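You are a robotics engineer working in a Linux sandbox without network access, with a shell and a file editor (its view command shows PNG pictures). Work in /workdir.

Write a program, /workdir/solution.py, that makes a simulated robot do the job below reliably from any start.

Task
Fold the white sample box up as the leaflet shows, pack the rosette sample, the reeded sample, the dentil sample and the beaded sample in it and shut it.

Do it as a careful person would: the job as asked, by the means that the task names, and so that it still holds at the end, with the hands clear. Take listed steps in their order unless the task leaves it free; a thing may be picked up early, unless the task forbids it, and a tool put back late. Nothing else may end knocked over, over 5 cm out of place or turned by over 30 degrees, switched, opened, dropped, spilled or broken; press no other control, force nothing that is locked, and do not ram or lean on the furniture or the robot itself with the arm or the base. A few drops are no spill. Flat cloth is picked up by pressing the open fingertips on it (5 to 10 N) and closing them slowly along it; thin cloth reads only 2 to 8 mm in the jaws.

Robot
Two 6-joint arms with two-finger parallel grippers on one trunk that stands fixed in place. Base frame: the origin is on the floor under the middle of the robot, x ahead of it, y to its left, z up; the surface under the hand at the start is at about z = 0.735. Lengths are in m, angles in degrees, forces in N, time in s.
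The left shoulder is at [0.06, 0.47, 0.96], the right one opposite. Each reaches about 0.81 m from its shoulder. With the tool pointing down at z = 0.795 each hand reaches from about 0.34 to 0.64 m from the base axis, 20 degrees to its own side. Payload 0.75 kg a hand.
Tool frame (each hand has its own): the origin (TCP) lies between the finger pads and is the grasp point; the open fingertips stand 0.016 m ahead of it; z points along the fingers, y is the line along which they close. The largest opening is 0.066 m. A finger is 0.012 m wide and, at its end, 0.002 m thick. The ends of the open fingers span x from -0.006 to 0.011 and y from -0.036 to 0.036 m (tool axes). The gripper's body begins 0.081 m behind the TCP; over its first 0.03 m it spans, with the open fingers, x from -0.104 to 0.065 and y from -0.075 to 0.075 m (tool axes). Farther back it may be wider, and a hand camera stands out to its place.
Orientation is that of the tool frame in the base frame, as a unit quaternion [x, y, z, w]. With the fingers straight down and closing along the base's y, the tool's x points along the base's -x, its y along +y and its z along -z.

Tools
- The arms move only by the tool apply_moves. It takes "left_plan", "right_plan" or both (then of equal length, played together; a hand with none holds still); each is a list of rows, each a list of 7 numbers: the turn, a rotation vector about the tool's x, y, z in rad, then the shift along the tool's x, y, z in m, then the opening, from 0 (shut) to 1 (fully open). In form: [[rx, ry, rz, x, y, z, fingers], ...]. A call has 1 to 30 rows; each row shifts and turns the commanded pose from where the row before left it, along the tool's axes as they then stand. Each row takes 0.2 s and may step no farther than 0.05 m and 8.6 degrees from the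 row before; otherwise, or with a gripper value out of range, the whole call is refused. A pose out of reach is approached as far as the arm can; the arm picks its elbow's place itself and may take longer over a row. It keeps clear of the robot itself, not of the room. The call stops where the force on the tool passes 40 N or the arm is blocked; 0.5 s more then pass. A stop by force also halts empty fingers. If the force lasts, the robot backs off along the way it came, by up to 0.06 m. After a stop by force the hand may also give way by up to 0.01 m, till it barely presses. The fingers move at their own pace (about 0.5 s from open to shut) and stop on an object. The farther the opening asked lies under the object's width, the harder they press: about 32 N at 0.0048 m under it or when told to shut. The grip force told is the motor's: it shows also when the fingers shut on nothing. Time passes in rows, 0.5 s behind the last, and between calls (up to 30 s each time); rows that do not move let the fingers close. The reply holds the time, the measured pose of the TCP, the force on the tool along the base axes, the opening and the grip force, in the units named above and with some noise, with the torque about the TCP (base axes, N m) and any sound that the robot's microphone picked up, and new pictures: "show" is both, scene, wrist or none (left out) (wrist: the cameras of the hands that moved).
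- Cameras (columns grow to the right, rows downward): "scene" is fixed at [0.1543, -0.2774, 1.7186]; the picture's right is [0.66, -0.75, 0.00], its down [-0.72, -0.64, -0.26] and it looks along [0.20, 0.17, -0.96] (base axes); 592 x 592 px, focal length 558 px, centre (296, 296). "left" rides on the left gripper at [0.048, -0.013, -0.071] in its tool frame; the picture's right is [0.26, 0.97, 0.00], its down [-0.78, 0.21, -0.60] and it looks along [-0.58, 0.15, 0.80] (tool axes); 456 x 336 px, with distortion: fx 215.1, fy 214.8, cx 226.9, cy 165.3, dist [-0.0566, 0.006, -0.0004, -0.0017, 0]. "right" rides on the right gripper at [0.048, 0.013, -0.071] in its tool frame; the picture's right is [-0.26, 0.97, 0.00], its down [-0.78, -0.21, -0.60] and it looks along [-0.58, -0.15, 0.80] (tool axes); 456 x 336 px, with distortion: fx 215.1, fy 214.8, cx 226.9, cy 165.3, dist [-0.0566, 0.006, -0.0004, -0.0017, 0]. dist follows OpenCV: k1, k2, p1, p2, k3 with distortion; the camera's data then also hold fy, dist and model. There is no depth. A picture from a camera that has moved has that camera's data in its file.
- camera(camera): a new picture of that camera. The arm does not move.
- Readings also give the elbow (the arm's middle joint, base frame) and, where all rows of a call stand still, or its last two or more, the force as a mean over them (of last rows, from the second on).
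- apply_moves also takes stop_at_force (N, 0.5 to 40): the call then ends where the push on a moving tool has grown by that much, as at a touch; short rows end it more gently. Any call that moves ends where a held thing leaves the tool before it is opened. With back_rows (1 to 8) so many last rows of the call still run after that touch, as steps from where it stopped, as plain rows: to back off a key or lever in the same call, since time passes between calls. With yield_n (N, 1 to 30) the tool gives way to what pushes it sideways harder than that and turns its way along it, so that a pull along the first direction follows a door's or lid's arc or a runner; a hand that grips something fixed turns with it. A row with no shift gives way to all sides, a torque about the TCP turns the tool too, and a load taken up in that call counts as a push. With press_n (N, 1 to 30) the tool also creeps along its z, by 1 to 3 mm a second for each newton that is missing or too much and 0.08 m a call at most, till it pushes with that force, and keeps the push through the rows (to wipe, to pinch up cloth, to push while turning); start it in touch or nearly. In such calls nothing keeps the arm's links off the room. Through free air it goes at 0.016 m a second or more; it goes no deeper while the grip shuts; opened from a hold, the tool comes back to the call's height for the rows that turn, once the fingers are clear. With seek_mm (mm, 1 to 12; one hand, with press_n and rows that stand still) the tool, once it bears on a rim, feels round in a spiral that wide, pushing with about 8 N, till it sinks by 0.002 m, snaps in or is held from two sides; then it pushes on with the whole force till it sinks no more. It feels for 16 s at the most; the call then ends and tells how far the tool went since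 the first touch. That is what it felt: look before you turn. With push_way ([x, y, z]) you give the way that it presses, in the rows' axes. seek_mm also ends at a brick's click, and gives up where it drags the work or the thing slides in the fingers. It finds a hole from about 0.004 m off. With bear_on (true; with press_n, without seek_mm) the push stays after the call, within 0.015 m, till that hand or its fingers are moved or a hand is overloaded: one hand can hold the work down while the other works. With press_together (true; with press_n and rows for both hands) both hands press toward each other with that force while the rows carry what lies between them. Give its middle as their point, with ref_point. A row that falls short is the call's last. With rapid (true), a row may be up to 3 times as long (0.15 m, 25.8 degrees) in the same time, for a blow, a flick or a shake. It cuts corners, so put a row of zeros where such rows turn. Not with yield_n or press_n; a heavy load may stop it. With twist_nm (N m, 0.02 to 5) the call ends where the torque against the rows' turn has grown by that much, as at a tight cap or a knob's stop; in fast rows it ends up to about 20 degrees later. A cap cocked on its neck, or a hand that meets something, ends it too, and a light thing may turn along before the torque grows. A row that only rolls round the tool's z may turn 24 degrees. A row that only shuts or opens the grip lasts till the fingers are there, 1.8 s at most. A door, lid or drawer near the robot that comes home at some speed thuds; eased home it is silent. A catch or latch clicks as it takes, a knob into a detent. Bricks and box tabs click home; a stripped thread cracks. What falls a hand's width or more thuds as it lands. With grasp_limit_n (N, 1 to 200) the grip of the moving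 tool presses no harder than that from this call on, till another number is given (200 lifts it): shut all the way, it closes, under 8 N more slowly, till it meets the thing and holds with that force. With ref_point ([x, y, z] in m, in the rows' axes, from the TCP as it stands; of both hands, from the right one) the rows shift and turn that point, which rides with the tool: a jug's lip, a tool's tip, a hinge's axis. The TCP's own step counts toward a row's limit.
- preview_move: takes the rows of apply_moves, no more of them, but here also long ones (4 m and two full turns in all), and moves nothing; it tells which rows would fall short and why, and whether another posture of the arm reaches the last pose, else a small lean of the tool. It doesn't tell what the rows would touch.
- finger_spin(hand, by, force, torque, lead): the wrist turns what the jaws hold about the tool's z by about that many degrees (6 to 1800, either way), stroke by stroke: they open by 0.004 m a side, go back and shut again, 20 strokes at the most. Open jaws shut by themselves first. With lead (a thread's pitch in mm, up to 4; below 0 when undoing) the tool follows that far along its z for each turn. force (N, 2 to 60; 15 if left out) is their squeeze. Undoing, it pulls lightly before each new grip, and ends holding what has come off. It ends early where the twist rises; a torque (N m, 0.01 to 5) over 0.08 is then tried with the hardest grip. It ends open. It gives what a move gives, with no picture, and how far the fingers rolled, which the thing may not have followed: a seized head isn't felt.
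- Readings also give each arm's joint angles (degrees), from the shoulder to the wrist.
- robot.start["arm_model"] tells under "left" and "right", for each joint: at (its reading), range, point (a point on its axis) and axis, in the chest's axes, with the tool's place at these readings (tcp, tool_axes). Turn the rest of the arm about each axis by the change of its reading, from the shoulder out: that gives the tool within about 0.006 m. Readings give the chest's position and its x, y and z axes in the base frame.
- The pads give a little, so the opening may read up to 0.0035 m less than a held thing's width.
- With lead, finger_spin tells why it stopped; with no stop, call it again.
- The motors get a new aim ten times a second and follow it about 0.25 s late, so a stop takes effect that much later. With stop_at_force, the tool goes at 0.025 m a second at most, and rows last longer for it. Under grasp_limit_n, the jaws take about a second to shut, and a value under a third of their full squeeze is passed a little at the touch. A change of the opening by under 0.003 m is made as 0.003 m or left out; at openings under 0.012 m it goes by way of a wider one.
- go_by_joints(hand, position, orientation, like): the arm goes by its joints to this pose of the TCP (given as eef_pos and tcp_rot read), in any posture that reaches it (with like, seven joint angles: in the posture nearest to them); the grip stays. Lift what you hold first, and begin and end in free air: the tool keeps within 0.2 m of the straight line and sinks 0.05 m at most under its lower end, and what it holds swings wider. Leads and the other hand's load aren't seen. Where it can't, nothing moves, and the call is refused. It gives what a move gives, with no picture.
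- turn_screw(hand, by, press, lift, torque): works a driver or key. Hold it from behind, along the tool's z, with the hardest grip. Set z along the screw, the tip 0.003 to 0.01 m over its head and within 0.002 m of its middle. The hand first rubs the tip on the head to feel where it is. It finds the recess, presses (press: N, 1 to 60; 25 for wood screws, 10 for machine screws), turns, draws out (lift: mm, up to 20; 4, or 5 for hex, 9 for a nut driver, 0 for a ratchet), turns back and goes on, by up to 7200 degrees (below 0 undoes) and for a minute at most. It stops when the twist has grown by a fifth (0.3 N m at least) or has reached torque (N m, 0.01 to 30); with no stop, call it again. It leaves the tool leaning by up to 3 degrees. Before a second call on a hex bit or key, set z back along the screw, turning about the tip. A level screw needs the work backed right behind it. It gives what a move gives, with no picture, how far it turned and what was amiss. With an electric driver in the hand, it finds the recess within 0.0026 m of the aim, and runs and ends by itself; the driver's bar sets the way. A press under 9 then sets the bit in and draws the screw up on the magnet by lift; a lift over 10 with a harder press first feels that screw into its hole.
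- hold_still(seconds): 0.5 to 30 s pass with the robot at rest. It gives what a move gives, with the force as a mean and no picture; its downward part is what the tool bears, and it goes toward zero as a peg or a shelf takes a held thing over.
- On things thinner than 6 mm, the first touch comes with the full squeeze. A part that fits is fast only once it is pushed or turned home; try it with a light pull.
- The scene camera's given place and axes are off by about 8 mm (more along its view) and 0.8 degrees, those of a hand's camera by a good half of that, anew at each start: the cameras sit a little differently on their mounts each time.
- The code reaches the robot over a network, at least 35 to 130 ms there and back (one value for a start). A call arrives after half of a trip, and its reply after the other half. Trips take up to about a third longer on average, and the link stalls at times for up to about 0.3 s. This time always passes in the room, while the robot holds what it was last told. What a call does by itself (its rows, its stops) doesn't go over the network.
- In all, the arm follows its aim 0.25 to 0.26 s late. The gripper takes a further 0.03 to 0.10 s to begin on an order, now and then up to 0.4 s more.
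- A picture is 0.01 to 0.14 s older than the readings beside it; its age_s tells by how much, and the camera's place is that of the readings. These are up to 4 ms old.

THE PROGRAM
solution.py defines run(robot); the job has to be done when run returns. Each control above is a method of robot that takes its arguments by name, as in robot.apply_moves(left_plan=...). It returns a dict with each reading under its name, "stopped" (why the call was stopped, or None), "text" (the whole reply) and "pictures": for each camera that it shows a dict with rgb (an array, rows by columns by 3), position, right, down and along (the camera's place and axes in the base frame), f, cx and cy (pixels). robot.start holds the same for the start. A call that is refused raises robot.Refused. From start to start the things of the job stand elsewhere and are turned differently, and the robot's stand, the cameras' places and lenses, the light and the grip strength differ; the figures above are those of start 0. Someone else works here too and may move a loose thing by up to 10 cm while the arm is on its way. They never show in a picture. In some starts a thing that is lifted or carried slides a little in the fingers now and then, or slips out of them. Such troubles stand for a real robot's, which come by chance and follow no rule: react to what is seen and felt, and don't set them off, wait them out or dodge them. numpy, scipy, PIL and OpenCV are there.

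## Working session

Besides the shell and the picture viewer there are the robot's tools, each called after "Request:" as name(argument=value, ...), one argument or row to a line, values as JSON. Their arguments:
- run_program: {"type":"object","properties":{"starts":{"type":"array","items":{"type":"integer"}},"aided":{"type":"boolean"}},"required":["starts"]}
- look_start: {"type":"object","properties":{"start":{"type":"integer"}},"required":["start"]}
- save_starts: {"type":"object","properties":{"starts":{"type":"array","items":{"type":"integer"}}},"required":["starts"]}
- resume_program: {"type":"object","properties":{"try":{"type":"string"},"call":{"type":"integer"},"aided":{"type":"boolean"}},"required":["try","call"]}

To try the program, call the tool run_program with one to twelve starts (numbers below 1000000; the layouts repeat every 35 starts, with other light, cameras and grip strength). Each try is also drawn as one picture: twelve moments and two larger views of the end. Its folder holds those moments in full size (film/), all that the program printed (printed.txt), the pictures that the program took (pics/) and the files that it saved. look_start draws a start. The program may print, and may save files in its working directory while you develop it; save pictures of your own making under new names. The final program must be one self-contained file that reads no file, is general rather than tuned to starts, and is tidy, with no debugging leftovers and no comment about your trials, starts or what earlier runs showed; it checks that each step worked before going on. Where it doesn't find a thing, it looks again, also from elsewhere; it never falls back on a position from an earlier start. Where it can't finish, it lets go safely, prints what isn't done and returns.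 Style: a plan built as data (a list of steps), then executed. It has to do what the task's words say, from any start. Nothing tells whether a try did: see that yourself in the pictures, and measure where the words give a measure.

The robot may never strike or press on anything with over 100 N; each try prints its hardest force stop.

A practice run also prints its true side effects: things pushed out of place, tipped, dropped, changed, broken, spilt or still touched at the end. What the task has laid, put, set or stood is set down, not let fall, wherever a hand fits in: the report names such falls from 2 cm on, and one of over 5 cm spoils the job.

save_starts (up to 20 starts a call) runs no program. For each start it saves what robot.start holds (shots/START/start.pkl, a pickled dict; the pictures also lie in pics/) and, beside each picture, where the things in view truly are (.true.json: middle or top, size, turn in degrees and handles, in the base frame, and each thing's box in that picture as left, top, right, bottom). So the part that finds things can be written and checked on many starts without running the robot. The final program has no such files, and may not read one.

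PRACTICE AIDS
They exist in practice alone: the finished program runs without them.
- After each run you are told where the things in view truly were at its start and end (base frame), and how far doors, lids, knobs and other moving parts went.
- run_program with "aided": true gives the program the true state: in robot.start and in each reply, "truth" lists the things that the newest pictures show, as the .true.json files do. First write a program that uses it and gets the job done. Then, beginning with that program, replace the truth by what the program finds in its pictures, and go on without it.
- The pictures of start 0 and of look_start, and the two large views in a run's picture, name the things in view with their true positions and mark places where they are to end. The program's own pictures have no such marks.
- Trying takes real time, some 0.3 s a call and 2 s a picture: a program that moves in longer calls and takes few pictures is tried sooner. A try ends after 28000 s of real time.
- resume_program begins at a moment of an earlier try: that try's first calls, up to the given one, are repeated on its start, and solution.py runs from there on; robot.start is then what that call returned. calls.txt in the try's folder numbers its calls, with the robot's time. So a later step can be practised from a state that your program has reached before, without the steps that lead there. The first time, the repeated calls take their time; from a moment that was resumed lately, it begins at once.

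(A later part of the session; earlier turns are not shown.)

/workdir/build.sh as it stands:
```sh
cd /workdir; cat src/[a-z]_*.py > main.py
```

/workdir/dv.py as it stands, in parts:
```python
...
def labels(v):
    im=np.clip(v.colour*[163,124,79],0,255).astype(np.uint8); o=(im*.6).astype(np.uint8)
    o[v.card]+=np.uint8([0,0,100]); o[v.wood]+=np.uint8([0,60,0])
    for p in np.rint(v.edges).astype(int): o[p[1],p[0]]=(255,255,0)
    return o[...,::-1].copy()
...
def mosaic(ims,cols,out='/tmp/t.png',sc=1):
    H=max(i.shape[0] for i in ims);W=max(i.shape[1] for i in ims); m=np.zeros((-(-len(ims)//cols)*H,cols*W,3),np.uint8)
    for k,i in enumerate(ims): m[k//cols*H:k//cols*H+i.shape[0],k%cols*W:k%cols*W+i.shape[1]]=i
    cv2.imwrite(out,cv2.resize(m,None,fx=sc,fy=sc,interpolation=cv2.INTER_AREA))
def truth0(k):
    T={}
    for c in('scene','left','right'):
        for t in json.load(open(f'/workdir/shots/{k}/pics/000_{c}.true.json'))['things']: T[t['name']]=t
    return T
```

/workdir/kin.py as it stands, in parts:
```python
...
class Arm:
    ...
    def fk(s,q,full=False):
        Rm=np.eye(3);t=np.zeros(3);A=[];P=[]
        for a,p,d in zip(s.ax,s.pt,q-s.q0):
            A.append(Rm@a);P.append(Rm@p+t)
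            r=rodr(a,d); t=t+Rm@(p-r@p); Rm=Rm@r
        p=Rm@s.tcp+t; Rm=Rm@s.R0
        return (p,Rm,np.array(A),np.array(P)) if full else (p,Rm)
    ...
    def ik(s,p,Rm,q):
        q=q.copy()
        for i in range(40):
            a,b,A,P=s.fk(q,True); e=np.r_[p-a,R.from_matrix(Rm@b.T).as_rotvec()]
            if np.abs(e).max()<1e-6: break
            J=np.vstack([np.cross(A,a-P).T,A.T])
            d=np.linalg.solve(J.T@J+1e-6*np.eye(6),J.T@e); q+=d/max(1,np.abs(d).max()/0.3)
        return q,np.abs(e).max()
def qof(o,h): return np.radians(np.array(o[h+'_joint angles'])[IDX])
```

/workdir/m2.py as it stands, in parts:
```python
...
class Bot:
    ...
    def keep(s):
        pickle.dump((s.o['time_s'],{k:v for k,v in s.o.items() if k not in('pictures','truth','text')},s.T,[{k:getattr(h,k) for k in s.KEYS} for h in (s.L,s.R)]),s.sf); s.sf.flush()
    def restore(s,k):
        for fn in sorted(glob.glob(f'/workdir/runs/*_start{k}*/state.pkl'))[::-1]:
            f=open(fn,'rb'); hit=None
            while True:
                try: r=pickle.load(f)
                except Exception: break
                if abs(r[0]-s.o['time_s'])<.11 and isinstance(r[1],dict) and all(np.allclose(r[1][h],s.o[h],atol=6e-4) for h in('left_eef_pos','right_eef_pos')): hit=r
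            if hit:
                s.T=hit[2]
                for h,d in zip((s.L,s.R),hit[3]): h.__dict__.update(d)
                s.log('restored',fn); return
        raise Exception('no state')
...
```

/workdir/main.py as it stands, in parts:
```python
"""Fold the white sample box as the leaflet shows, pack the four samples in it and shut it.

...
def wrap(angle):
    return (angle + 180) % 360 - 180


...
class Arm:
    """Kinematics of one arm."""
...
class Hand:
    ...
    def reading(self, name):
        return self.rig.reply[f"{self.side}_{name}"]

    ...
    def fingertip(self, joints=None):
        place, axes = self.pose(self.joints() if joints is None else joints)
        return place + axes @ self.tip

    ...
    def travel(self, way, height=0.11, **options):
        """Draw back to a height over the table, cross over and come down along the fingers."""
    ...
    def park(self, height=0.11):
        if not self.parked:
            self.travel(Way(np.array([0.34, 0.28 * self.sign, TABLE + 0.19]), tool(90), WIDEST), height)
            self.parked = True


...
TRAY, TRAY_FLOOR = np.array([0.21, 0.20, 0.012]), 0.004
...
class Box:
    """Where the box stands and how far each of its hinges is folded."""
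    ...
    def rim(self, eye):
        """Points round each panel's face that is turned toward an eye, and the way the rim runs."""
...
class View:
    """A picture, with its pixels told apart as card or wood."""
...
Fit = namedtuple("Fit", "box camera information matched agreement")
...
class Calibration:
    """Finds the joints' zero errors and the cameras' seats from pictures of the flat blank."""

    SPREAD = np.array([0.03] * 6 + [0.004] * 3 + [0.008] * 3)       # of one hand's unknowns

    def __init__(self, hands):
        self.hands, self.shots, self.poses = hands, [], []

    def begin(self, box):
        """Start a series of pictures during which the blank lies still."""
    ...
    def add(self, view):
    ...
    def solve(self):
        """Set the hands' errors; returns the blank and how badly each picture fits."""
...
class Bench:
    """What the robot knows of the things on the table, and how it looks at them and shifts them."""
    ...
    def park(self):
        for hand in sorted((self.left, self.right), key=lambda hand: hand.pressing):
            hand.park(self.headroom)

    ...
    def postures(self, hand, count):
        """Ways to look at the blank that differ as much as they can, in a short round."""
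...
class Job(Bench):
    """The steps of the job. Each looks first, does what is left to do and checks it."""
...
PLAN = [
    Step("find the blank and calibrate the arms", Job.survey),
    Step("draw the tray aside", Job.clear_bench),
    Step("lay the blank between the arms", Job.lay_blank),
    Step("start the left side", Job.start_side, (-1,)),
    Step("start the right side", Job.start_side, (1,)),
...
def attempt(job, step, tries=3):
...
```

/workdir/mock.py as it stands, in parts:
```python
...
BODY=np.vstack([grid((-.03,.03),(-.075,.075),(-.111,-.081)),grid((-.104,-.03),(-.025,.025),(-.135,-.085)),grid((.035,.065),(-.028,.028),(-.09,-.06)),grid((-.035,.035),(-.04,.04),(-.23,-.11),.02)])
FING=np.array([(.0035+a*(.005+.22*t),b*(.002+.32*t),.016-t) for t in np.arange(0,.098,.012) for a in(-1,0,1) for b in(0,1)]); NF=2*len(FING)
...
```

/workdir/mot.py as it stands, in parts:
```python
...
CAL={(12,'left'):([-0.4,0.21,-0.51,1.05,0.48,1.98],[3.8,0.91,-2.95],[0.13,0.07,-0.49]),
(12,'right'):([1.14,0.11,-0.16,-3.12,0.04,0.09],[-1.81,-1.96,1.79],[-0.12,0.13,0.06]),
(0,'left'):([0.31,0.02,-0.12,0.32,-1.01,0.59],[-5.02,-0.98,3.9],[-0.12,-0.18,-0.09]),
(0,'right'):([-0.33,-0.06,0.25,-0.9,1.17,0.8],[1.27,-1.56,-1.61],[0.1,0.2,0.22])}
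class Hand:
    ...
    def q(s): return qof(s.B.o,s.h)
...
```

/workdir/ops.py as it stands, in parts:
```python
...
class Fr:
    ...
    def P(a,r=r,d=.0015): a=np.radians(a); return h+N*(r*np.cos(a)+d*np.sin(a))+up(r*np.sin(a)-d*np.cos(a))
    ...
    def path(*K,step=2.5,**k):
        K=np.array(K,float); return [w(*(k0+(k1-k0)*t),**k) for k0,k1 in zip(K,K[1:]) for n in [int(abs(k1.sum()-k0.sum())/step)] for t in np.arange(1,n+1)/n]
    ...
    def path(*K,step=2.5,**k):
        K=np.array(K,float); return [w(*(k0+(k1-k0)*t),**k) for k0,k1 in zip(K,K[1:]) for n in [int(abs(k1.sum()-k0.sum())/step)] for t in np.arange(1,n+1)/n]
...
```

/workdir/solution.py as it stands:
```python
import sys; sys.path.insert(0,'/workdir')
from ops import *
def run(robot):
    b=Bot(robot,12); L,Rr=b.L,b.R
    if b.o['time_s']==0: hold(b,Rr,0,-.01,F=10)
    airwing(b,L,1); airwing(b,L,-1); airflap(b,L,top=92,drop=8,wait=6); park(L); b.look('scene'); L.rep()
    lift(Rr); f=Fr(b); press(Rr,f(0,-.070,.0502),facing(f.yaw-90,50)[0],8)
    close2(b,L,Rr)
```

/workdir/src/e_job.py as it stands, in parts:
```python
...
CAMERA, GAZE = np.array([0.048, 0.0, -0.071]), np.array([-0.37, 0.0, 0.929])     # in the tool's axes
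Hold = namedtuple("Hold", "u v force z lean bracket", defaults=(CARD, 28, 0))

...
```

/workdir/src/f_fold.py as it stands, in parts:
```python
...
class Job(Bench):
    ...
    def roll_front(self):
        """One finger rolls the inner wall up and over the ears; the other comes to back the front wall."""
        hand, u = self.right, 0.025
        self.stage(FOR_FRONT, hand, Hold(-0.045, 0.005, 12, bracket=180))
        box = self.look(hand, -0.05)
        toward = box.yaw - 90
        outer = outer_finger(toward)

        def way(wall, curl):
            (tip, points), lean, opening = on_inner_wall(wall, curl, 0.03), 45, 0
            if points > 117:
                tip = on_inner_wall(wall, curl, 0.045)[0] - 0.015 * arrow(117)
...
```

```bash
cd /workdir; cat > devrun.py <<'EOF'
"dev wrapper: logs, saves views and state, resumes"
import sys,os,glob,pickle,traceback,time,importlib.util,shutil,numpy as np
np.set_printoptions(precision=1,suppress=True,linewidth=200)
def load():
    shutil.copy('/workdir/main.py','main_used.py')
    sp=importlib.util.spec_from_file_location('main','main_used.py'); M=importlib.util.module_from_spec(sp); sys.modules['main']=M; sp.loader.exec_module(M); return M
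class Proxy:
    def __init__(s,r): s._r=r; s.start=r.start; s.Refused=r.Refused; s.n=0; s.T={}; s.fresh=set(); s.job=None; s.f=open('log.txt','w'); s.upd(r.start); s.last=''; s.t=r.start.get('time_s',0)
    def upd(s,o):
        s.fresh=set()
        for t in o.get('truth',[]): n=t['name'].replace('white sample box','').strip() or 'box'; s.T[n]=t; s.fresh.add(n)
    def log(s,*a): print(*a,file=s.f,flush=True)
    def truth(s):
        ab=lambda n:''.join(w[0] for w in n.split()); b=s.T.get('box')
        if not b: return ''
        now={ab(n):round(t['now']) for n,t in s.T.items() if 'now' in t}; now['@']=f"{b['centre'][0]:.3f},{b['centre'][1]:.3f},{b['yaw']:.0f}"+(f",t{b['tilt']}" if b['tilt'] else '')
        for n,t in s.T.items():
            if 'sample' in n: now[n[:3] if n[0]!='s' else 'tray']=f"{t['centre'][0]:.3f},{t['centre'][1]:.3f},{t['centre'][2]:.3f},{t['yaw']:.0f}"+(f",t{t['tilt']}" if t['tilt'] else '')
        old=s.last or {}; s.last=now
        return ' '.join(f'{k}={v}' for k,v in now.items() if old.get(k,0)!=v)
    def __getattr__(s,name):
        def call(**kw):
            o=getattr(s._r,name)(**kw); s.n+=1; s.upd(o); s.t=o.get('time_s',s.t)
            if name!='camera':
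                fr=[f for f in traceback.extract_stack() if f.filename.endswith('main_used.py') and f.name not in('play','move','attempt','run','wait')]
                txt=f"{s.n} {'>'.join(f.name for f in fr[-3:])}:{fr[-1].lineno if fr else ''}"
                if s.job:
                    rig=s.job.rig; keep=rig.reply; rig.reply=o
                    for h in(rig.left,rig.right):
                        if h.side+'_plan' in kw: txt+=f" {h.side[0].upper()} e{(h.fingertip()-h.fingertip(h.aim))*1e3} F{np.round(h.reading('contact_force')).astype(int)} op{h.opening*1e3:.1f}/{h.reading('finger_force'):.0f}"
                    rig.reply=keep
                s.log(txt,'|',s.truth(),*(['STOP',o['stopped'][:110]] if o.get('stopped') else []),*[l[:120] for l in o['text'].split('\n') if 'heard' in l or 'short' in l])
            return o
        return call
def go(robot,cheat=False,until=None,skip=0,tweak=None):
    M=load(); P=Proxy(robot); os.makedirs('views',exist_ok=True); os.makedirs('state',exist_ok=True); first=0
    k=os.path.basename(os.getcwd()).split('start')[1].split('_')[0]
    if robot.start.get('time_s',0)>0:
        c=[f for f in sorted(glob.glob(f'/workdir/runs/*_start{k}/state/*.pkl')) if abs(float(f.split('_')[-1][:-4])-robot.start['time_s'])<.06]
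        first,P.n,P.T,job=pickle.load(open(c[-1],'rb')); job.rig.robot=P; P.log('restored',c[-1]); first+=skip
        for a,v in vars(M.Job(type('R',(),{'start':pickle.load(open(f'/workdir/shots/0/start.pkl','rb'))}))).items(): vars(job).setdefault(a,v)
    else: job=M.Job(P)
    P.job=job
    def truebox(b):
        t=P.T['box']; return M.Box(*t['centre'][:2],t['yaw'],{**b.angles,**{n:x['now'] for n,x in P.T.items() if 'now' in x}})
    pic=M.Bench.picture; V=M.View.__init__
    def init(s,picture,hand=None): V(s,picture,hand); s.raw=picture
    M.View.__init__=init
    def dump(view,kind,*more):
        h=view.hand; pickle.dump((view.raw,h and (h.side,view.joints,h.zero,h.mount),P.T,P.fresh,*more),open(f'views/{P.n:04d}_{kind}.pkl','wb'))
    rb=M.Bench.read_box
    def read_box(s,view,doubtful):
        dump(view,'box',(s.box.pose,s.box.angles),doubtful); fit=rb(s,view,doubtful); b=fit.box
        txt=f"  SEE {P.n} n{fit.matched} a{fit.agreement:.2f} {b.x:.3f},{b.y:.3f},{b.yaw:.1f} "+' '.join(f'{n}={b[n]:.0f}' for n in doubtful)
        if 'box' in P.T:
            t=truebox(b); e=np.r_[(b.pose-t.pose)[:2]*1e3,M.wrap(b.yaw-t.yaw),[b[n]-t[n] for n in doubtful]]; txt+=f' err{e}'
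            if np.abs(e).max()>5 or fit.matched<60 or fit.agreement<.65:
                txt+=' BAD'
                if cheat: fit=fit._replace(box=M.Box(*t.pose,{**s.box.angles,**{n:t[n] for n in doubtful}}),matched=200,agreement=1)
        P.log(txt); return fit
    M.Bench.read_box=read_box
    ft,fs=M.find_tray,M.find_sample
    def find_tray(view,*a):
        dump(view,'tray',a); p,sc=ft(view,*a); t=P.T.get('sample tray'); P.log(f'  TRAY {P.n} {p*[1e3,1e3,1]} s{sc:.2f}',t and (p[:2]-t['centre'][:2])*1e3); return p,sc
    def find_sample(view,name,*a):
        dump(view,name,a); p,sc=fs(view,name,*a); t=P.T.get(name+' sample'); P.log(f'  {name} {P.n} {p*[1e3,1e3,1]} s{sc:.2f}',t and ((p[:2]-t['centre'][:2])*1e3,round(M.wrap(2*(p[2]-t['yaw']))/2))); return p,sc
    M.find_tray,M.find_sample=find_tray,find_sample
    ca=M.Bench.calibrate
    def calibrate(s,n):
        try: ca(s,n)
        finally:
            c=s.calibration
            if c.shots:
                P.log('  CAL',c.solve()[1].round(),s.box.pose*[1e3,1e3,1])
                for h in c.hands: P.log('  ',h.side,np.degrees(h.zero).round(2).tolist(),h.mount[:3]*1e3,np.degrees(h.mount[3:]),'sag',np.degrees(h.sag).round(2).tolist())
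    M.Bench.calibrate=calibrate
    if tweak: tweak(M,job,P)
    t0=time.time()
    for i,step in list(enumerate(M.PLAN))[first:until]:
        rig=job.rig; keep=rig.reply; rig.robot=None; rig.reply={a:b for a,b in keep.items() if a not in('pictures','truth')}
        shots=job.calibration.shots
        if i>2: job.calibration.shots=[]
        for sh in job.calibration.shots:
            for a in('colour','card','wood','raw','edges','normals'): vars(sh[0]).pop(a,None)
        pickle.dump((i,P.n,P.T,job),open(f'state/{i:02d}_{P.n}_{P.t:.1f}.pkl','wb')); rig.robot=P; rig.reply=keep
        P.log(f'== {i} {step.name} call {P.n} t{P.t:.0f} real{time.time()-t0:.0f}')
        if not M.attempt(job,step): print('FAILED',i,step.name); P.log('FAILED'); return
    if until is None: job.park(); print('done')
    else:
        rig=job.rig; rig.robot=None; rig.reply={a:b for a,b in rig.reply.items() if a not in('pictures','truth')}; job.calibration.shots=[]
        pickle.dump((until,P.n,P.T,job),open(f'state/{until:02d}_{P.n}_{P.t:.1f}.pkl','wb'))
    P.log(f'== end call {P.n} t{P.t:.0f} real{time.time()-t0:.0f}')
EOF
cat > mock2.py <<'EOF'
import sys,pickle,json,traceback,numpy as np
from scipy.spatial import cKDTree
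import main as M
from dv import truth0
from mock import BODY,FING,NF
from kin import Arm,qof,R
def cloud(arm,q,op):
    p,Rm=arm.fk(q); F=FING+[0,op/2,0]; return p+np.vstack([F,F*[1,-1,1],BODY])@Rm.T
class Mock:
    class Refused(Exception): pass
    def __init__(s,k):
        s.start=pickle.load(open(f'/workdir/shots/{k}/start.pkl','rb')); s.o=dict(s.start); s.arm={h:Arm(s.start,h) for h in('left','right')}
        s.q={h:qof(s.start,h) for h in s.arm}; s.cloud={h:cloud(s.arm[h],s.q[h],.066) for h in s.arm}; s.n=0; s.t=0; s.pics=0; s.seen=set()
        s.o['stopped']=None
    def apply_moves(s,**kw):
        s.o=dict(s.o); s.n+=1; worst={}; plans={h:kw[h+'_plan'] for h in s.arm if kw.get(h+'_plan')}; P={h:s.arm[h].fk(s.q[h]) for h in plans}
        N=len(list(plans.values())[0]); assert N<=30; s.t+=.2*N+.5
        for i in range(N):
            for h,rows in plans.items():
                r=rows[i]; assert np.linalg.norm(r[3:6])<=.05 and np.linalg.norm(r[:3])<=np.radians(8.6) and 0<=r[6]<=1
                p,Rm=P[h]; P[h]=p,Rm=p+Rm@r[3:6],Rm@R.from_rotvec(r[:3]).as_matrix(); s.q[h],e=s.arm[h].ik(p,Rm,s.q[h])
                s.cloud[h]=C=cloud(s.arm[h],s.q[h],r[6]*.066); other=s.cloud['left' if h=='right' else 'right']
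                d={'slab':np.maximum(C[:,0]-.18,C[:,2]-.833).min(),'table':C[NF:,2].min()-.735,'hands':cKDTree(other).query(C)[0].min()-.008,'leaflet':.61+.012-C[:,0].max(),
                   'limit':np.degrees(min((s.q[h]-s.arm[h].lim[:,0]).min(),(s.arm[h].lim[:,1]-s.q[h]).min()))/1e3+.006}
                if s.job.box['left side']>50: d['body-box']=cKDTree(s.job.box.rim(p)[0]).query(C[NF:])[0].min()
                for k,v in d.items(): worst[k]=min(v,worst.get(k,1))
                s.o[h+'_eef_pos']=list(p); s.o[h+'_opening']=r[6]*.066; s.o[h+'_joint angles']=list(np.insert(np.degrees(s.q[h]),2,0)); s.o[h+'_finger_force']=10
        bad={k:round(v*1e3)-6*(k=='limit') for k,v in worst.items() if v<.012}
        if bad:
            fr=[f for f in traceback.extract_stack() if f.filename.endswith('main.py') and f.name not in('play','move','attempt','run')]
            key=(tuple(f.lineno for f in fr),tuple(bad))
            if key not in s.seen: s.seen.add(key); print(' ',s.name,list(plans),bad,[f'{f.name}:{f.lineno}' for f in fr][-3:])
        return s.o
    def hold_still(s,seconds): s.n+=1; s.t+=seconds; return s.o
class J(M.Job):
    def picture(s,hand,way=None):
        if way: hand.travel(way,s.headroom)
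        s.rig.robot.pics+=1
    def scene(s): return None
    def find_blank(s): t=T['white sample box']; s.box=M.Box(*t['centre'][:2],t['yaw'])
    def calibrate(s,n):
        for h in(s.left,s.right):
            s.park()
            for w in s.postures(h,n): s.picture(h,w)
        s.park()
    def read_box(s,view,doubtful): return M.Fit(s.box,None,None,200,1)
    def check_grip(s,*a): pass
def ft(view,middle,span): return (job.tray if job.tray is not None else np.r_[T['sample tray']['centre'][:2],T['sample tray']['yaw']]),1
def fs(view,name,middle,span):
    t=T[name+' sample']; return np.r_[np.array(t['centre'][:2])-T['sample tray']['centre'][:2]+job.tray[:2],t['yaw']],1
M.find_tray,M.find_sample=ft,fs
for k in map(int,sys.argv[1].split(',')):
    T=truth0(k); r=Mock(k); job=r.job=J(r); job.rig.clicks=2
    if 'sample tray' not in T or len([n for n in T if n.endswith('sample')])<4: T={**truth0(12),**T}
    for step in M.PLAN[:int(sys.argv[2]) if sys.argv[2:] else None]:
        r.name=step.name
        try: getattr(job,step.action.__name__)(*step.arguments)
        except M.Trouble as e: print('  TROUBLE',step.name,e,[f'{f.name}:{f.lineno}' for f in traceback.extract_tb(e.__traceback__)][1:5])
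    print(k,'calls',r.n,'pics',r.pics,'t',round(r.t))
EOF
time python3 mock2.py 12 2>&1 | cut -c1-190
```

```text
  find the blank and calibrate the arms ['left'] {'limit': 6} ['survey:1050', 'travel:316']
  start the left side ['left'] {'limit': 4} ['start_side:1100', 'start_fold:1096', 'pinch_up:1080']
  start the left side ['left'] {'limit': 5} ['start_side:1100', 'start_fold:1096', 'pinch_up:1082']
  fold up the right side ['left'] {'body-box': 8} ['stage:924', 'press:330', 'settle:297']
  fold up the right side ['left'] {'body-box': 1} ['fold_side:1106', 'stage:924', 'press:331']
  fold in the left back ear ['left'] {'slab': 11} ['roll_panel:1131', 'grip:976', 'settle:297']
  start the front wall ['right'] {'body-box': 2} ['start_front:1153', 'start_fold:1096', 'pinch_up:1080']
  start the front wall ['right'] {'body-box': 4} ['start_front:1153', 'start_fold:1096', 'pinch_up:1082']
  roll the front wall up and over ['left'] {'body-box': 11} ['roll_front:1158', 'stage:924', 'press:331']
  roll the front wall up and over ['right'] {'hands': 10} ['roll_front:1186']
  get at the lid's edge ['right'] {'slab': 10} ['stage:918', 'carry:967', 'settle:297']
  raise the back wall ['right'] {'body-box': 2} ['raise_back:1217', 'stage:924', 'press:331']
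  fold the right wing ['left'] {'limit': 4} ['roll_panel:1131', 'grip:974', 'travel:316']
  fold the right wing ['left'] {'body-box': 7} ['fold_wing:1260', 'roll_panel:1132']
  fold the right wing ['left'] {'body-box': 8} ['fold_wing:1260', 'roll_panel:1135']
  fold the left wing ['left'] {'slab': 11} ['fold_wing:1260', 'roll_panel:1131', 'grip:975']
  fold the left wing ['left'] {'slab': 7} ['roll_panel:1131', 'grip:976', 'settle:297']
  pack the dentil sample ['right'] {'leaflet': 5} ['pack:1301', 'look_for_sample:1291', 'travel:316']
  pack the dentil sample ['right'] {'leaflet': 4} ['pack:1304', 'grip:974', 'travel:316']
  shut the box ['left'] {'body-box': 1} ['shut:1347']
  shut the box ['left'] {'body-box': 1} ['shut:1349', 'lower_lid:1331']
  shut the box ['left'] {'body-box': 5} ['shut:1358', 'lower_lid:1331']
12 calls 502 pics 92 t 1097
real	0m34.930s
user	0m34.943s
sys	0m0.085s
```

```bash
cd /workdir; sed -i 's/defaults=(CARD, 28, 0))/defaults=(CARD, 22, 0))/' src/e_job.py; sed -i 's/Hold(-0.045, 0.005, 12, bracket=180)/Hold(-0.045, 0.005, 12, lean=28, bracket=180)/' src/f_fold.py; sh build.sh
cat > solution.py <<'EOF'
import sys; sys.path.insert(0,'/workdir')
import devrun
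def run(robot): devrun.go(robot,cheat=True)
EOF
```

```text
(no output)
```

Request:
run_program(
  starts=[0],
  aided=true,
)

```text
start 0: the program ran to its end; ended at 358 s after 176 calls; force stops 0; side effects: sample tray was pushed out of place; sample box is still touched; sample box left side is still touched; picture: runs/036_start0/film.png
truly, at the start (base frame, m): white sample box middle [0.292, 0.02, 0.736], turned -59.0 degrees; rosette sample middle [0.374, -0.35, 0.748], turned 7.0 degrees; white sample box inside top [0.293, 0.021, 0.738], turned -59.0 degrees; reeded sample middle [0.464, -0.339, 0.748], turned 11.0 degrees; dentil sample middle [0.364, -0.267, 0.748], turned 2.0 degrees; beaded sample middle [0.454, -0.256, 0.748], turned 10.0 degrees; white sample box front wall middle [0.21, -0.029, 0.736], turned to -0.0 degrees (shut 90.0, open 0.0); white sample box right side middle [0.352, -0.078, 0.736], turned to 0.0 degrees (shut 90.0, open 0.0); white sample box right front ear middle [0.269, -0.129, 0.736], turned to -0.0 degrees (shut 90.0, open 0.0); white sample box wall top middle [0.187, -0.043, 0.736], turned to -0.0 degrees (shut 90.0, open 0.0); white sample box inner wall middle [0.165, -0.057, 0.736], turned to 0.0 degrees (shut 90.0, open 0.0); white sample box back wall middle [0.373, 0.07, 0.736], turned to -0.0 degrees (shut 90.0, open 0.0); white sample box right back ear middle [0.432, -0.028, 0.736], turned to 0.0 degrees (shut 90.0, open 0.0); white sample box left side middle [0.232, 0.119, 0.736], turned to 0.0 degrees (shut 90.0, open 0.0); white sample box left back ear middle [0.313, 0.168, 0.736], turned to 0.0 degrees (shut 90.0, open 0.0); white sample box lid middle [0.45, 0.117,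 0.736], turned to 0.0 degrees (shut 90.0, open 0.0)
truly, at the end (base frame, m): white sample box middle [0.318, -0.013, 0.736], turned -83.0 degrees; rosette sample middle [0.362, -0.54, 0.748], turned 7.0 degrees; white sample box inside top [0.32, -0.013, 0.738], turned -83.0 degrees; reeded sample middle [0.452, -0.529, 0.748], turned 11.0 degrees; dentil sample middle [0.352, -0.457, 0.748], turned 2.0 degrees; beaded sample middle [0.442, -0.446, 0.748], turned 10.0 degrees; white sample box left side middle [0.305, 0.1, 0.744], turned to 18.3 degrees (shut 90.0, open 0.0); white sample box left back ear middle [0.399, 0.111, 0.744], turned to 0.3 degrees (shut 90.0, open 0.0); white sample box left front ear middle [0.208, 0.088, 0.744], turned to 0.1 degrees (shut 90.0, open 0.0); white sample box back wall middle [0.413, -0.002, 0.736], turned to 0.1 degrees (shut 90.0, open 0.0); white sample box front wall middle [0.224, -0.025, 0.737], turned to 0.1 degrees (shut 90.0, open 0.0); white sample box wall top middle [0.197, -0.028, 0.737], turned to -0.0 degrees (shut 90.0, open 0.0); white sample box left lid wing middle [0.492, 0.113, 0.737], turned to 0.1 degrees (shut 90.0, open 0.0); white sample box inner wall middle [0.171, -0.031, 0.737], turned to -0.0 degrees (shut 90.0, open 0.0); white sample box lid middle [0.502, 0.009, 0.737], turned to -0.0 degrees (shut 90.0, open 0.0); white sample box right side middle [0.332, -0.128, 0.737], turned to 0.3 degrees (shut 90.0, open 0.0)
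truly, parts that move: white sample box front wall turns from 90 (shut) to 0 (open) degrees: -0 at the start, -0 to 0.3 on the way, 0.1 at the end; white sample box right side turns from 90 (shut) to 0 (open) degrees: 0 at the start, 0 to 0.3 on the way, 0.3 at the end; white sample box right front ear turns from 90 (shut) to 0 (open) degrees: -0 at the start, -0 to 0.3 on the way, 0.3 at the end; white sample box wall top turns from 90 (shut) to 0 (open) degrees: -0 at the start, -0 to -0 on the way, -0 at the end; white sample box inner wall turns from 90 (shut) to 0 (open) degrees: 0 at the start, 0 to 0 on the way, -0 at the end; white sample box back wall turns from 90 (shut) to 0 (open) degrees: -0 at the start, -0 to 0.1 on the way, 0.1 at the end; white sample box right back ear turns from 90 (shut) to 0 (open) degrees: 0 at the start, 0 to 0.3 on the way, 0.3 at the end; white sample box left side turns from 90 (shut) to 0 (open) degrees: 0 at the start, 0 to 46.3 on the way, 18.3 at the end
start the left side: stopped in row 2 (left hand): the held thing left the tool; the commanded pose is now the measured one
start the left side: a place lies beyond the joints' limits
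start the left side: a place lies beyond the joints' limits
FAILED 3 start the left side
```

```bash
cd /workdir; cat > last.sh <<'EOF'
D=${RUN:-$(ls -d /workdir/runs/* | tail -1)}; grep -E "${1:-.}" $D/log.txt | cut -c1-${2:-170}; grep -A14 Traceback $D/printed.txt; echo $D
EOF
sh last.sh 'CAL|left \[|right \[|SEE|TRAY|==|STOP|drag|slide'; sh last.sh | tail -32
```

```text
== 0 find the blank and calibrate the arms call 0 t0 real0
  CAL [13.  8.  7.  5.  2.  6.  9.  3.  8.  5.  2.  5.  4.  2.] [292.4  18.8 -59.2]
   left [0.37, 0.2, -0.24, 0.27, -0.92, 0.61] [-5.9 -1.4  2.7] [-0.2 -0.1 -0. ] sag [-0.23, 0.02, 0.08, 0.81, 0.04, -0.57]
   right [-0.31, -0.04, 0.15, -1.02, 1.28, 0.99] [ 2.6 -0.9 -1.8] [0.2 0.2 0.1] sag [-0.02, 0.64, 0.08, -0.47, -0.03, -0.06]
== 1 draw the tray aside call 48 t107 real133
  TRAY 49 [ 434.6 -307.2    6.6] s0.67 [20.6 -4.2]
  TRAY 52 [ 409.4 -309.2    5.2] s0.96 [-4.6 -6.2]
  TRAY 55 [ 409.4 -308.     6.2] s0.96 [-4.6 -5. ]
56 drag>press>travel:316 R e[-1.6  1.6  0.5] F[3 1 6] op0.0/23 | 
57 move_tray>drag>press:329 R e[-2.2  0.3 -0.7] F[1 0 4] op0.0/23 | 
58 drag>press>settle:297 R e[ 0.3 -0.5 -0.6] F[-7 -2  3] op0.0/23 | 
59 move_tray>drag>press:331 R e[ 3.5  0.4 -0.4] F[-7 -3 12] op0.0/23 | 
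60 clear_bench>move_tray>drag:930 R e[-1.3  1.5 -0.3] F[-3  2 -1] op0.0/23 | ros=0.362,-0.540,0.748,7 ree=0.452,-0.529,0.748,11 den=0.352,-0.457,0.748,2 bea=0.442,-0.446,
61 move_tray>drag>lift:342 R e[ 1.2 -1.4  1.3] F[-2  1 -9] op0.0/22 | 
  TRAY 64 [ 395.2 -500.   -83. ] s0.50 [-6.8 -7. ]
== 2 lay the blank between the arms call 64 t129 real165
  SEE 68 n292 a0.96 0.293,0.018,-59.2  err[ 0.8 -1.6 -0.2]
70 drag>press>travel:316 L e[-0.5 -1.5  0.7] F[-9 11  5] op0.0/25 | 
71 slide>drag>press:329 L e[-2.1 -1.3  0.8] F[-9 10  5] op0.0/25 | 
72 drag>press>settle:297 L e[ 1.2 -2.1  0.2] F[ 3 -4  4] op0.0/26 | 
73 drag>press>settle:297 L e[-0.1  1.8 -1.8] F[  9 -12  -9] op0.0/25 | 
74 drag>press>settle:297 L e[-0.4  2.9 -1.5] F[-2  1 -8] op0.0/25 | 
75 slide>drag>press:331 L e[2.4 0.9 0.5] F[-7  9 15] op0.0/25 | 
76 stage>slide>drag:930 L e[-2.8  3.   0.2] F[-11  17  18] op0.0/25 | @=0.320,-0.024,-59
77 slide>drag>lift:342 L e[-3.8  3.4 -6.6] F[ 0  1 -8] op0.0/25 | @=0.320,-0.025,-59
  SEE 81 n279 a0.96 0.321,-0.027,-59.7  err[ 0.7 -2.2 -0.7]
83 slide>press>travel:316 L e[-2.3 -4.2  3.8] F[-9 10  5] op0.0/25 | 
84 stage>slide>press:329 L e[-2.2 -5.   2.5] F[-6  8  6] op0.0/25 | 
85 slide>press>settle:297 L e[-1.1 -3.7  0.1] F[ 2 -3  5] op0.0/25 | 
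86 slide>press>settle:297 L e[-2.2  1.6 -2.5] F[ 6 -6 -8] op0.0/25 | 
87 slide>press>settle:297 L e[ 0.1  2.1 -1.8] F[-2  1 -7] op0.0/25 | 
88 stage>slide>press:331 L e[1.7 0.1 0.4] F[-6  7 15] op0.0/25 | 
89 slide>press>travel:316 R e[-0.1 -4.3 -2. ] F[-8 -8  4] op0.0/25 | 
90 stage>slide>press:329 R e[ 0.8 -1.5 -1.5] F[-7 -7  6] op0.0/25 | 
91 slide>press>settle:297 R e[-0.7  0.1 -0.4] F[-3 -3 -7] op0.0/26 | 
92 stage>slide>press:331 R e[0.8 1.8 0.4] F[-5 -7 17] op0.0/25 | 
93 stage>slide>together:400 L e[-10.5  -1.3   0.2] F[-17  12  19] op0.0/24 R e[ 7.6 -5.2  0.9] F[13  6  3] op0.0/25 | ls=1 @=0.320,-0.011,-81
94 stage>slide>lift:342 L e[-3.1  2.9 -2.8] F[-3  2 -8] op0.0/25 | @=0.319,-0.009,-82
95 stage>slide>lift:342 R e[-2.2 -0.  -2.3] F[-1 -2 -8] op0.0/25 | @=0.317,-0.009,-83
  SEE 100 n293 a0.97 0.318,-0.011,-83.3  err[ 0.9 -2.4 -0.3]
  CAL [14.  6.  5.  7.  4.  6. 10.  4. 13.  7.  6.  4. 10.  2.  8.  4.  9.  7.  4.  9.  7.  6.  5.  9.  7.  9.  9. 15. 11.] [317.7 -11.8 -83.3]
   left [0.36, 0.19, -0.28, 0.28, -0.93, 0.64] [-5.8 -1.9  3.1] [-0.2 -0.1 -0. ] sag [-0.18, 0.27, -0.23, 0.49, 0.5, -0.14]
   right [-0.36, -0.08, 0.32, -0.99, 1.17, 0.84] [ 2.3 -1.9 -2.2] [0.1 0.1 0.1] sag [-0.08, 0.62, 0.18, -0.28, 0.02, -0.21]
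== 3 start the left side call 154 t322 real456
  SEE 157 n302 a0.98 0.318,-0.012,-83.3  err[ 1.1 -2.9 -0.3]
  SEE 160 n327 a0.92 0.318,-0.012,-83.3 left side=3 err[ 0.9 -3.1 -0.3  2. ]
173 start_side>start_fold>pinch_up:1082 L e[ 1.9 -1.7  0.3] F[ 2 -5  0] op17.5/0 | ls=19 @=0.318,-0.012,-83 STOP stopped in row 2 (left hand): the held thing left the too
/workdir/runs/036_start0
149 lay_blank>calibrate>picture:820 | 
151 calibrate>picture>travel:316 R e[2.7 0.7 5.6] F[ 1  2 -8] op65.8/0 | 
152 lay_blank>calibrate>picture:820 | 
154 park>park>travel:316 R e[0.6 1.3 2.9] F[ 0 -1 -9] op65.8/0 | 
  CAL [14.  6.  5.  7.  4.  6. 10.  4. 13.  7.  6.  4. 10.  2.  8.  4.  9.  7.  4.  9.  7.  6.  5.  9.  7.  9.  9. 15. 11.] [317.7 -11.8 -83.3]
   left [0.36, 0.19, -0.28, 0.28, -0.93, 0.64] [-5.8 -1.9  3.1] [-0.2 -0.1 -0. ] sag [-0.18, 0.27, -0.23, 0.49, 0.5, -0.14]
   right [-0.36, -0.08, 0.32, -0.99, 1.17, 0.84] [ 2.3 -1.9 -2.2] [0.1 0.1 0.1] sag [-0.08, 0.62, 0.18, -0.28, 0.02, -0.21]
== 3 start the left side call 154 t322 real456
155 view_of>picture>travel:316 L e[-1.8 -2.2  0.2] F[-14  10  -2] op66.0/0 | 
156 look>view_of>picture:820 | 
  SEE 157 n302 a0.98 0.318,-0.012,-83.3  err[ 1.1 -2.9 -0.3]
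158 view_of>picture>travel:316 L e[ 1.8 -1.2 -0.8] F[ 15 -13   0] op66.0/0 | 
159 look>view_of>picture:820 | 
  SEE 160 n327 a0.92 0.318,-0.012,-83.3 left side=3 err[ 0.9 -3.1 -0.3  2. ]
161 start_fold>pinch_up>travel:316 L e[-1.6 -3.5  1.6] F[ 2 -3  5] op63.0/0 | 
162 start_side>start_fold>pinch_up:1070 L e[-2.  -3.3  2.3] F[ 2 -4  5] op63.0/0 | 
163 start_fold>pinch_up>settle:297 L e[ 0.2  0.8 -1.3] F[-9 12  4] op63.0/0 | 
164 start_fold>pinch_up>settle:297 L e[ 1.   1.1 -1.2] F[-3  5 -6] op63.0/0 | 
165 start_fold>pinch_up>settle:297 L e[ 0.1 -0.7 -1.3] F[  9 -13  -7] op63.0/0 | 
166 start_side>start_fold>pinch_up:1072 L e[-0.7 -1.   0.2] F[ 6 -5 12] op62.8/0 | 
167 start_side>start_fold>pinch_up:1074 L e[-0.9 -1.3  0.2] F[ 1 -1  8] op54.8/10 | @=0.317,-0.008,-83
168 start_side>start_fold>pinch_up:1076 L e[-0.8  0.1 -0.2] F[ 6 -8 16] op52.2/8 | 
169 start_side>start_fold>pinch_up:1078 L e[-0.8  0.2 -0.2] F[ 5 -6 16] op52.0/12 | 
170 start_side>start_fold>pinch_up:1080 L e[-1.   0.3  0.5] F[-8 13 19] op50.0/12 | ls=17
171 start_side>start_fold>pinch_up:1080 L e[-0.9  3.1 -0.4] F[-8 15 24] op43.7/13 | ls=32
172 start_side>start_fold>pinch_up:1080 L e[-0.6  2.3 -0.6] F[-11  22  23] op43.5/12 | ls=46
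173 start_side>start_fold>pinch_up:1082 L e[ 1.9 -1.7  0.3] F[ 2 -5  0] op17.5/0 | ls=19 @=0.318,-0.012,-83 STOP stopped in row 2 (left hand): the held thing left the too
174 recover>let_go:991 L e[1.1 0.4 0.3] F[1 0 0] op29.3/0 | 
175 recover>let_go:991 L e[ 0.7  1.6 -1. ] F[ 5 -8 -1] op41.0/0 | @=0.318,-0.013,-83
176 recover>let_go:991 L e[1.  2.3 1.6] F[  7 -15   4] op51.5/0 | ls=18
FAILED
/workdir/runs/036_start0
```

```bash
cd /workdir; cat >> dv.py <<'EOF'
class FH:
    def __init__(s,k,side,joints,zero,mount):
        s.arm=M.Arm(pickle.load(open(f'/workdir/shots/{k%35}/start.pkl','rb')),side); s.j=joints; s.zero=zero; s.mount=mount; s.side=side
    def joints(s): return s.j
def loadview(f):
    raw,h,T,fresh,*more=pickle.load(open(f,'rb')); k=int(f.split('start')[1].split('/')[0].split('_')[0])
    return M.View(raw,h and FH(k,*h)),T,fresh,more
def truebox(T,ang={}):
    t=T['box']; return M.Box(*t['centre'][:2],t['yaw'],{**ang,**{n:x['now'] for n,x in T.items() if 'now' in x}})
def rgb(v): return np.clip(v.colour*[163,124,79],0,255).astype(np.uint8)[...,::-1].copy()
EOF
python3 - <<'EOF'
from dv import *
ims=[]
for n in ('0052_tray','0064_tray','0160_box'):
    v,T,fr,m=loadview(f'runs/036_start0/views/{n}.pkl'); ims+=[np.vstack([rgb(v),labels(v)])]
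mosaic(ims,3)
EOF
```

```text
(no output)
```

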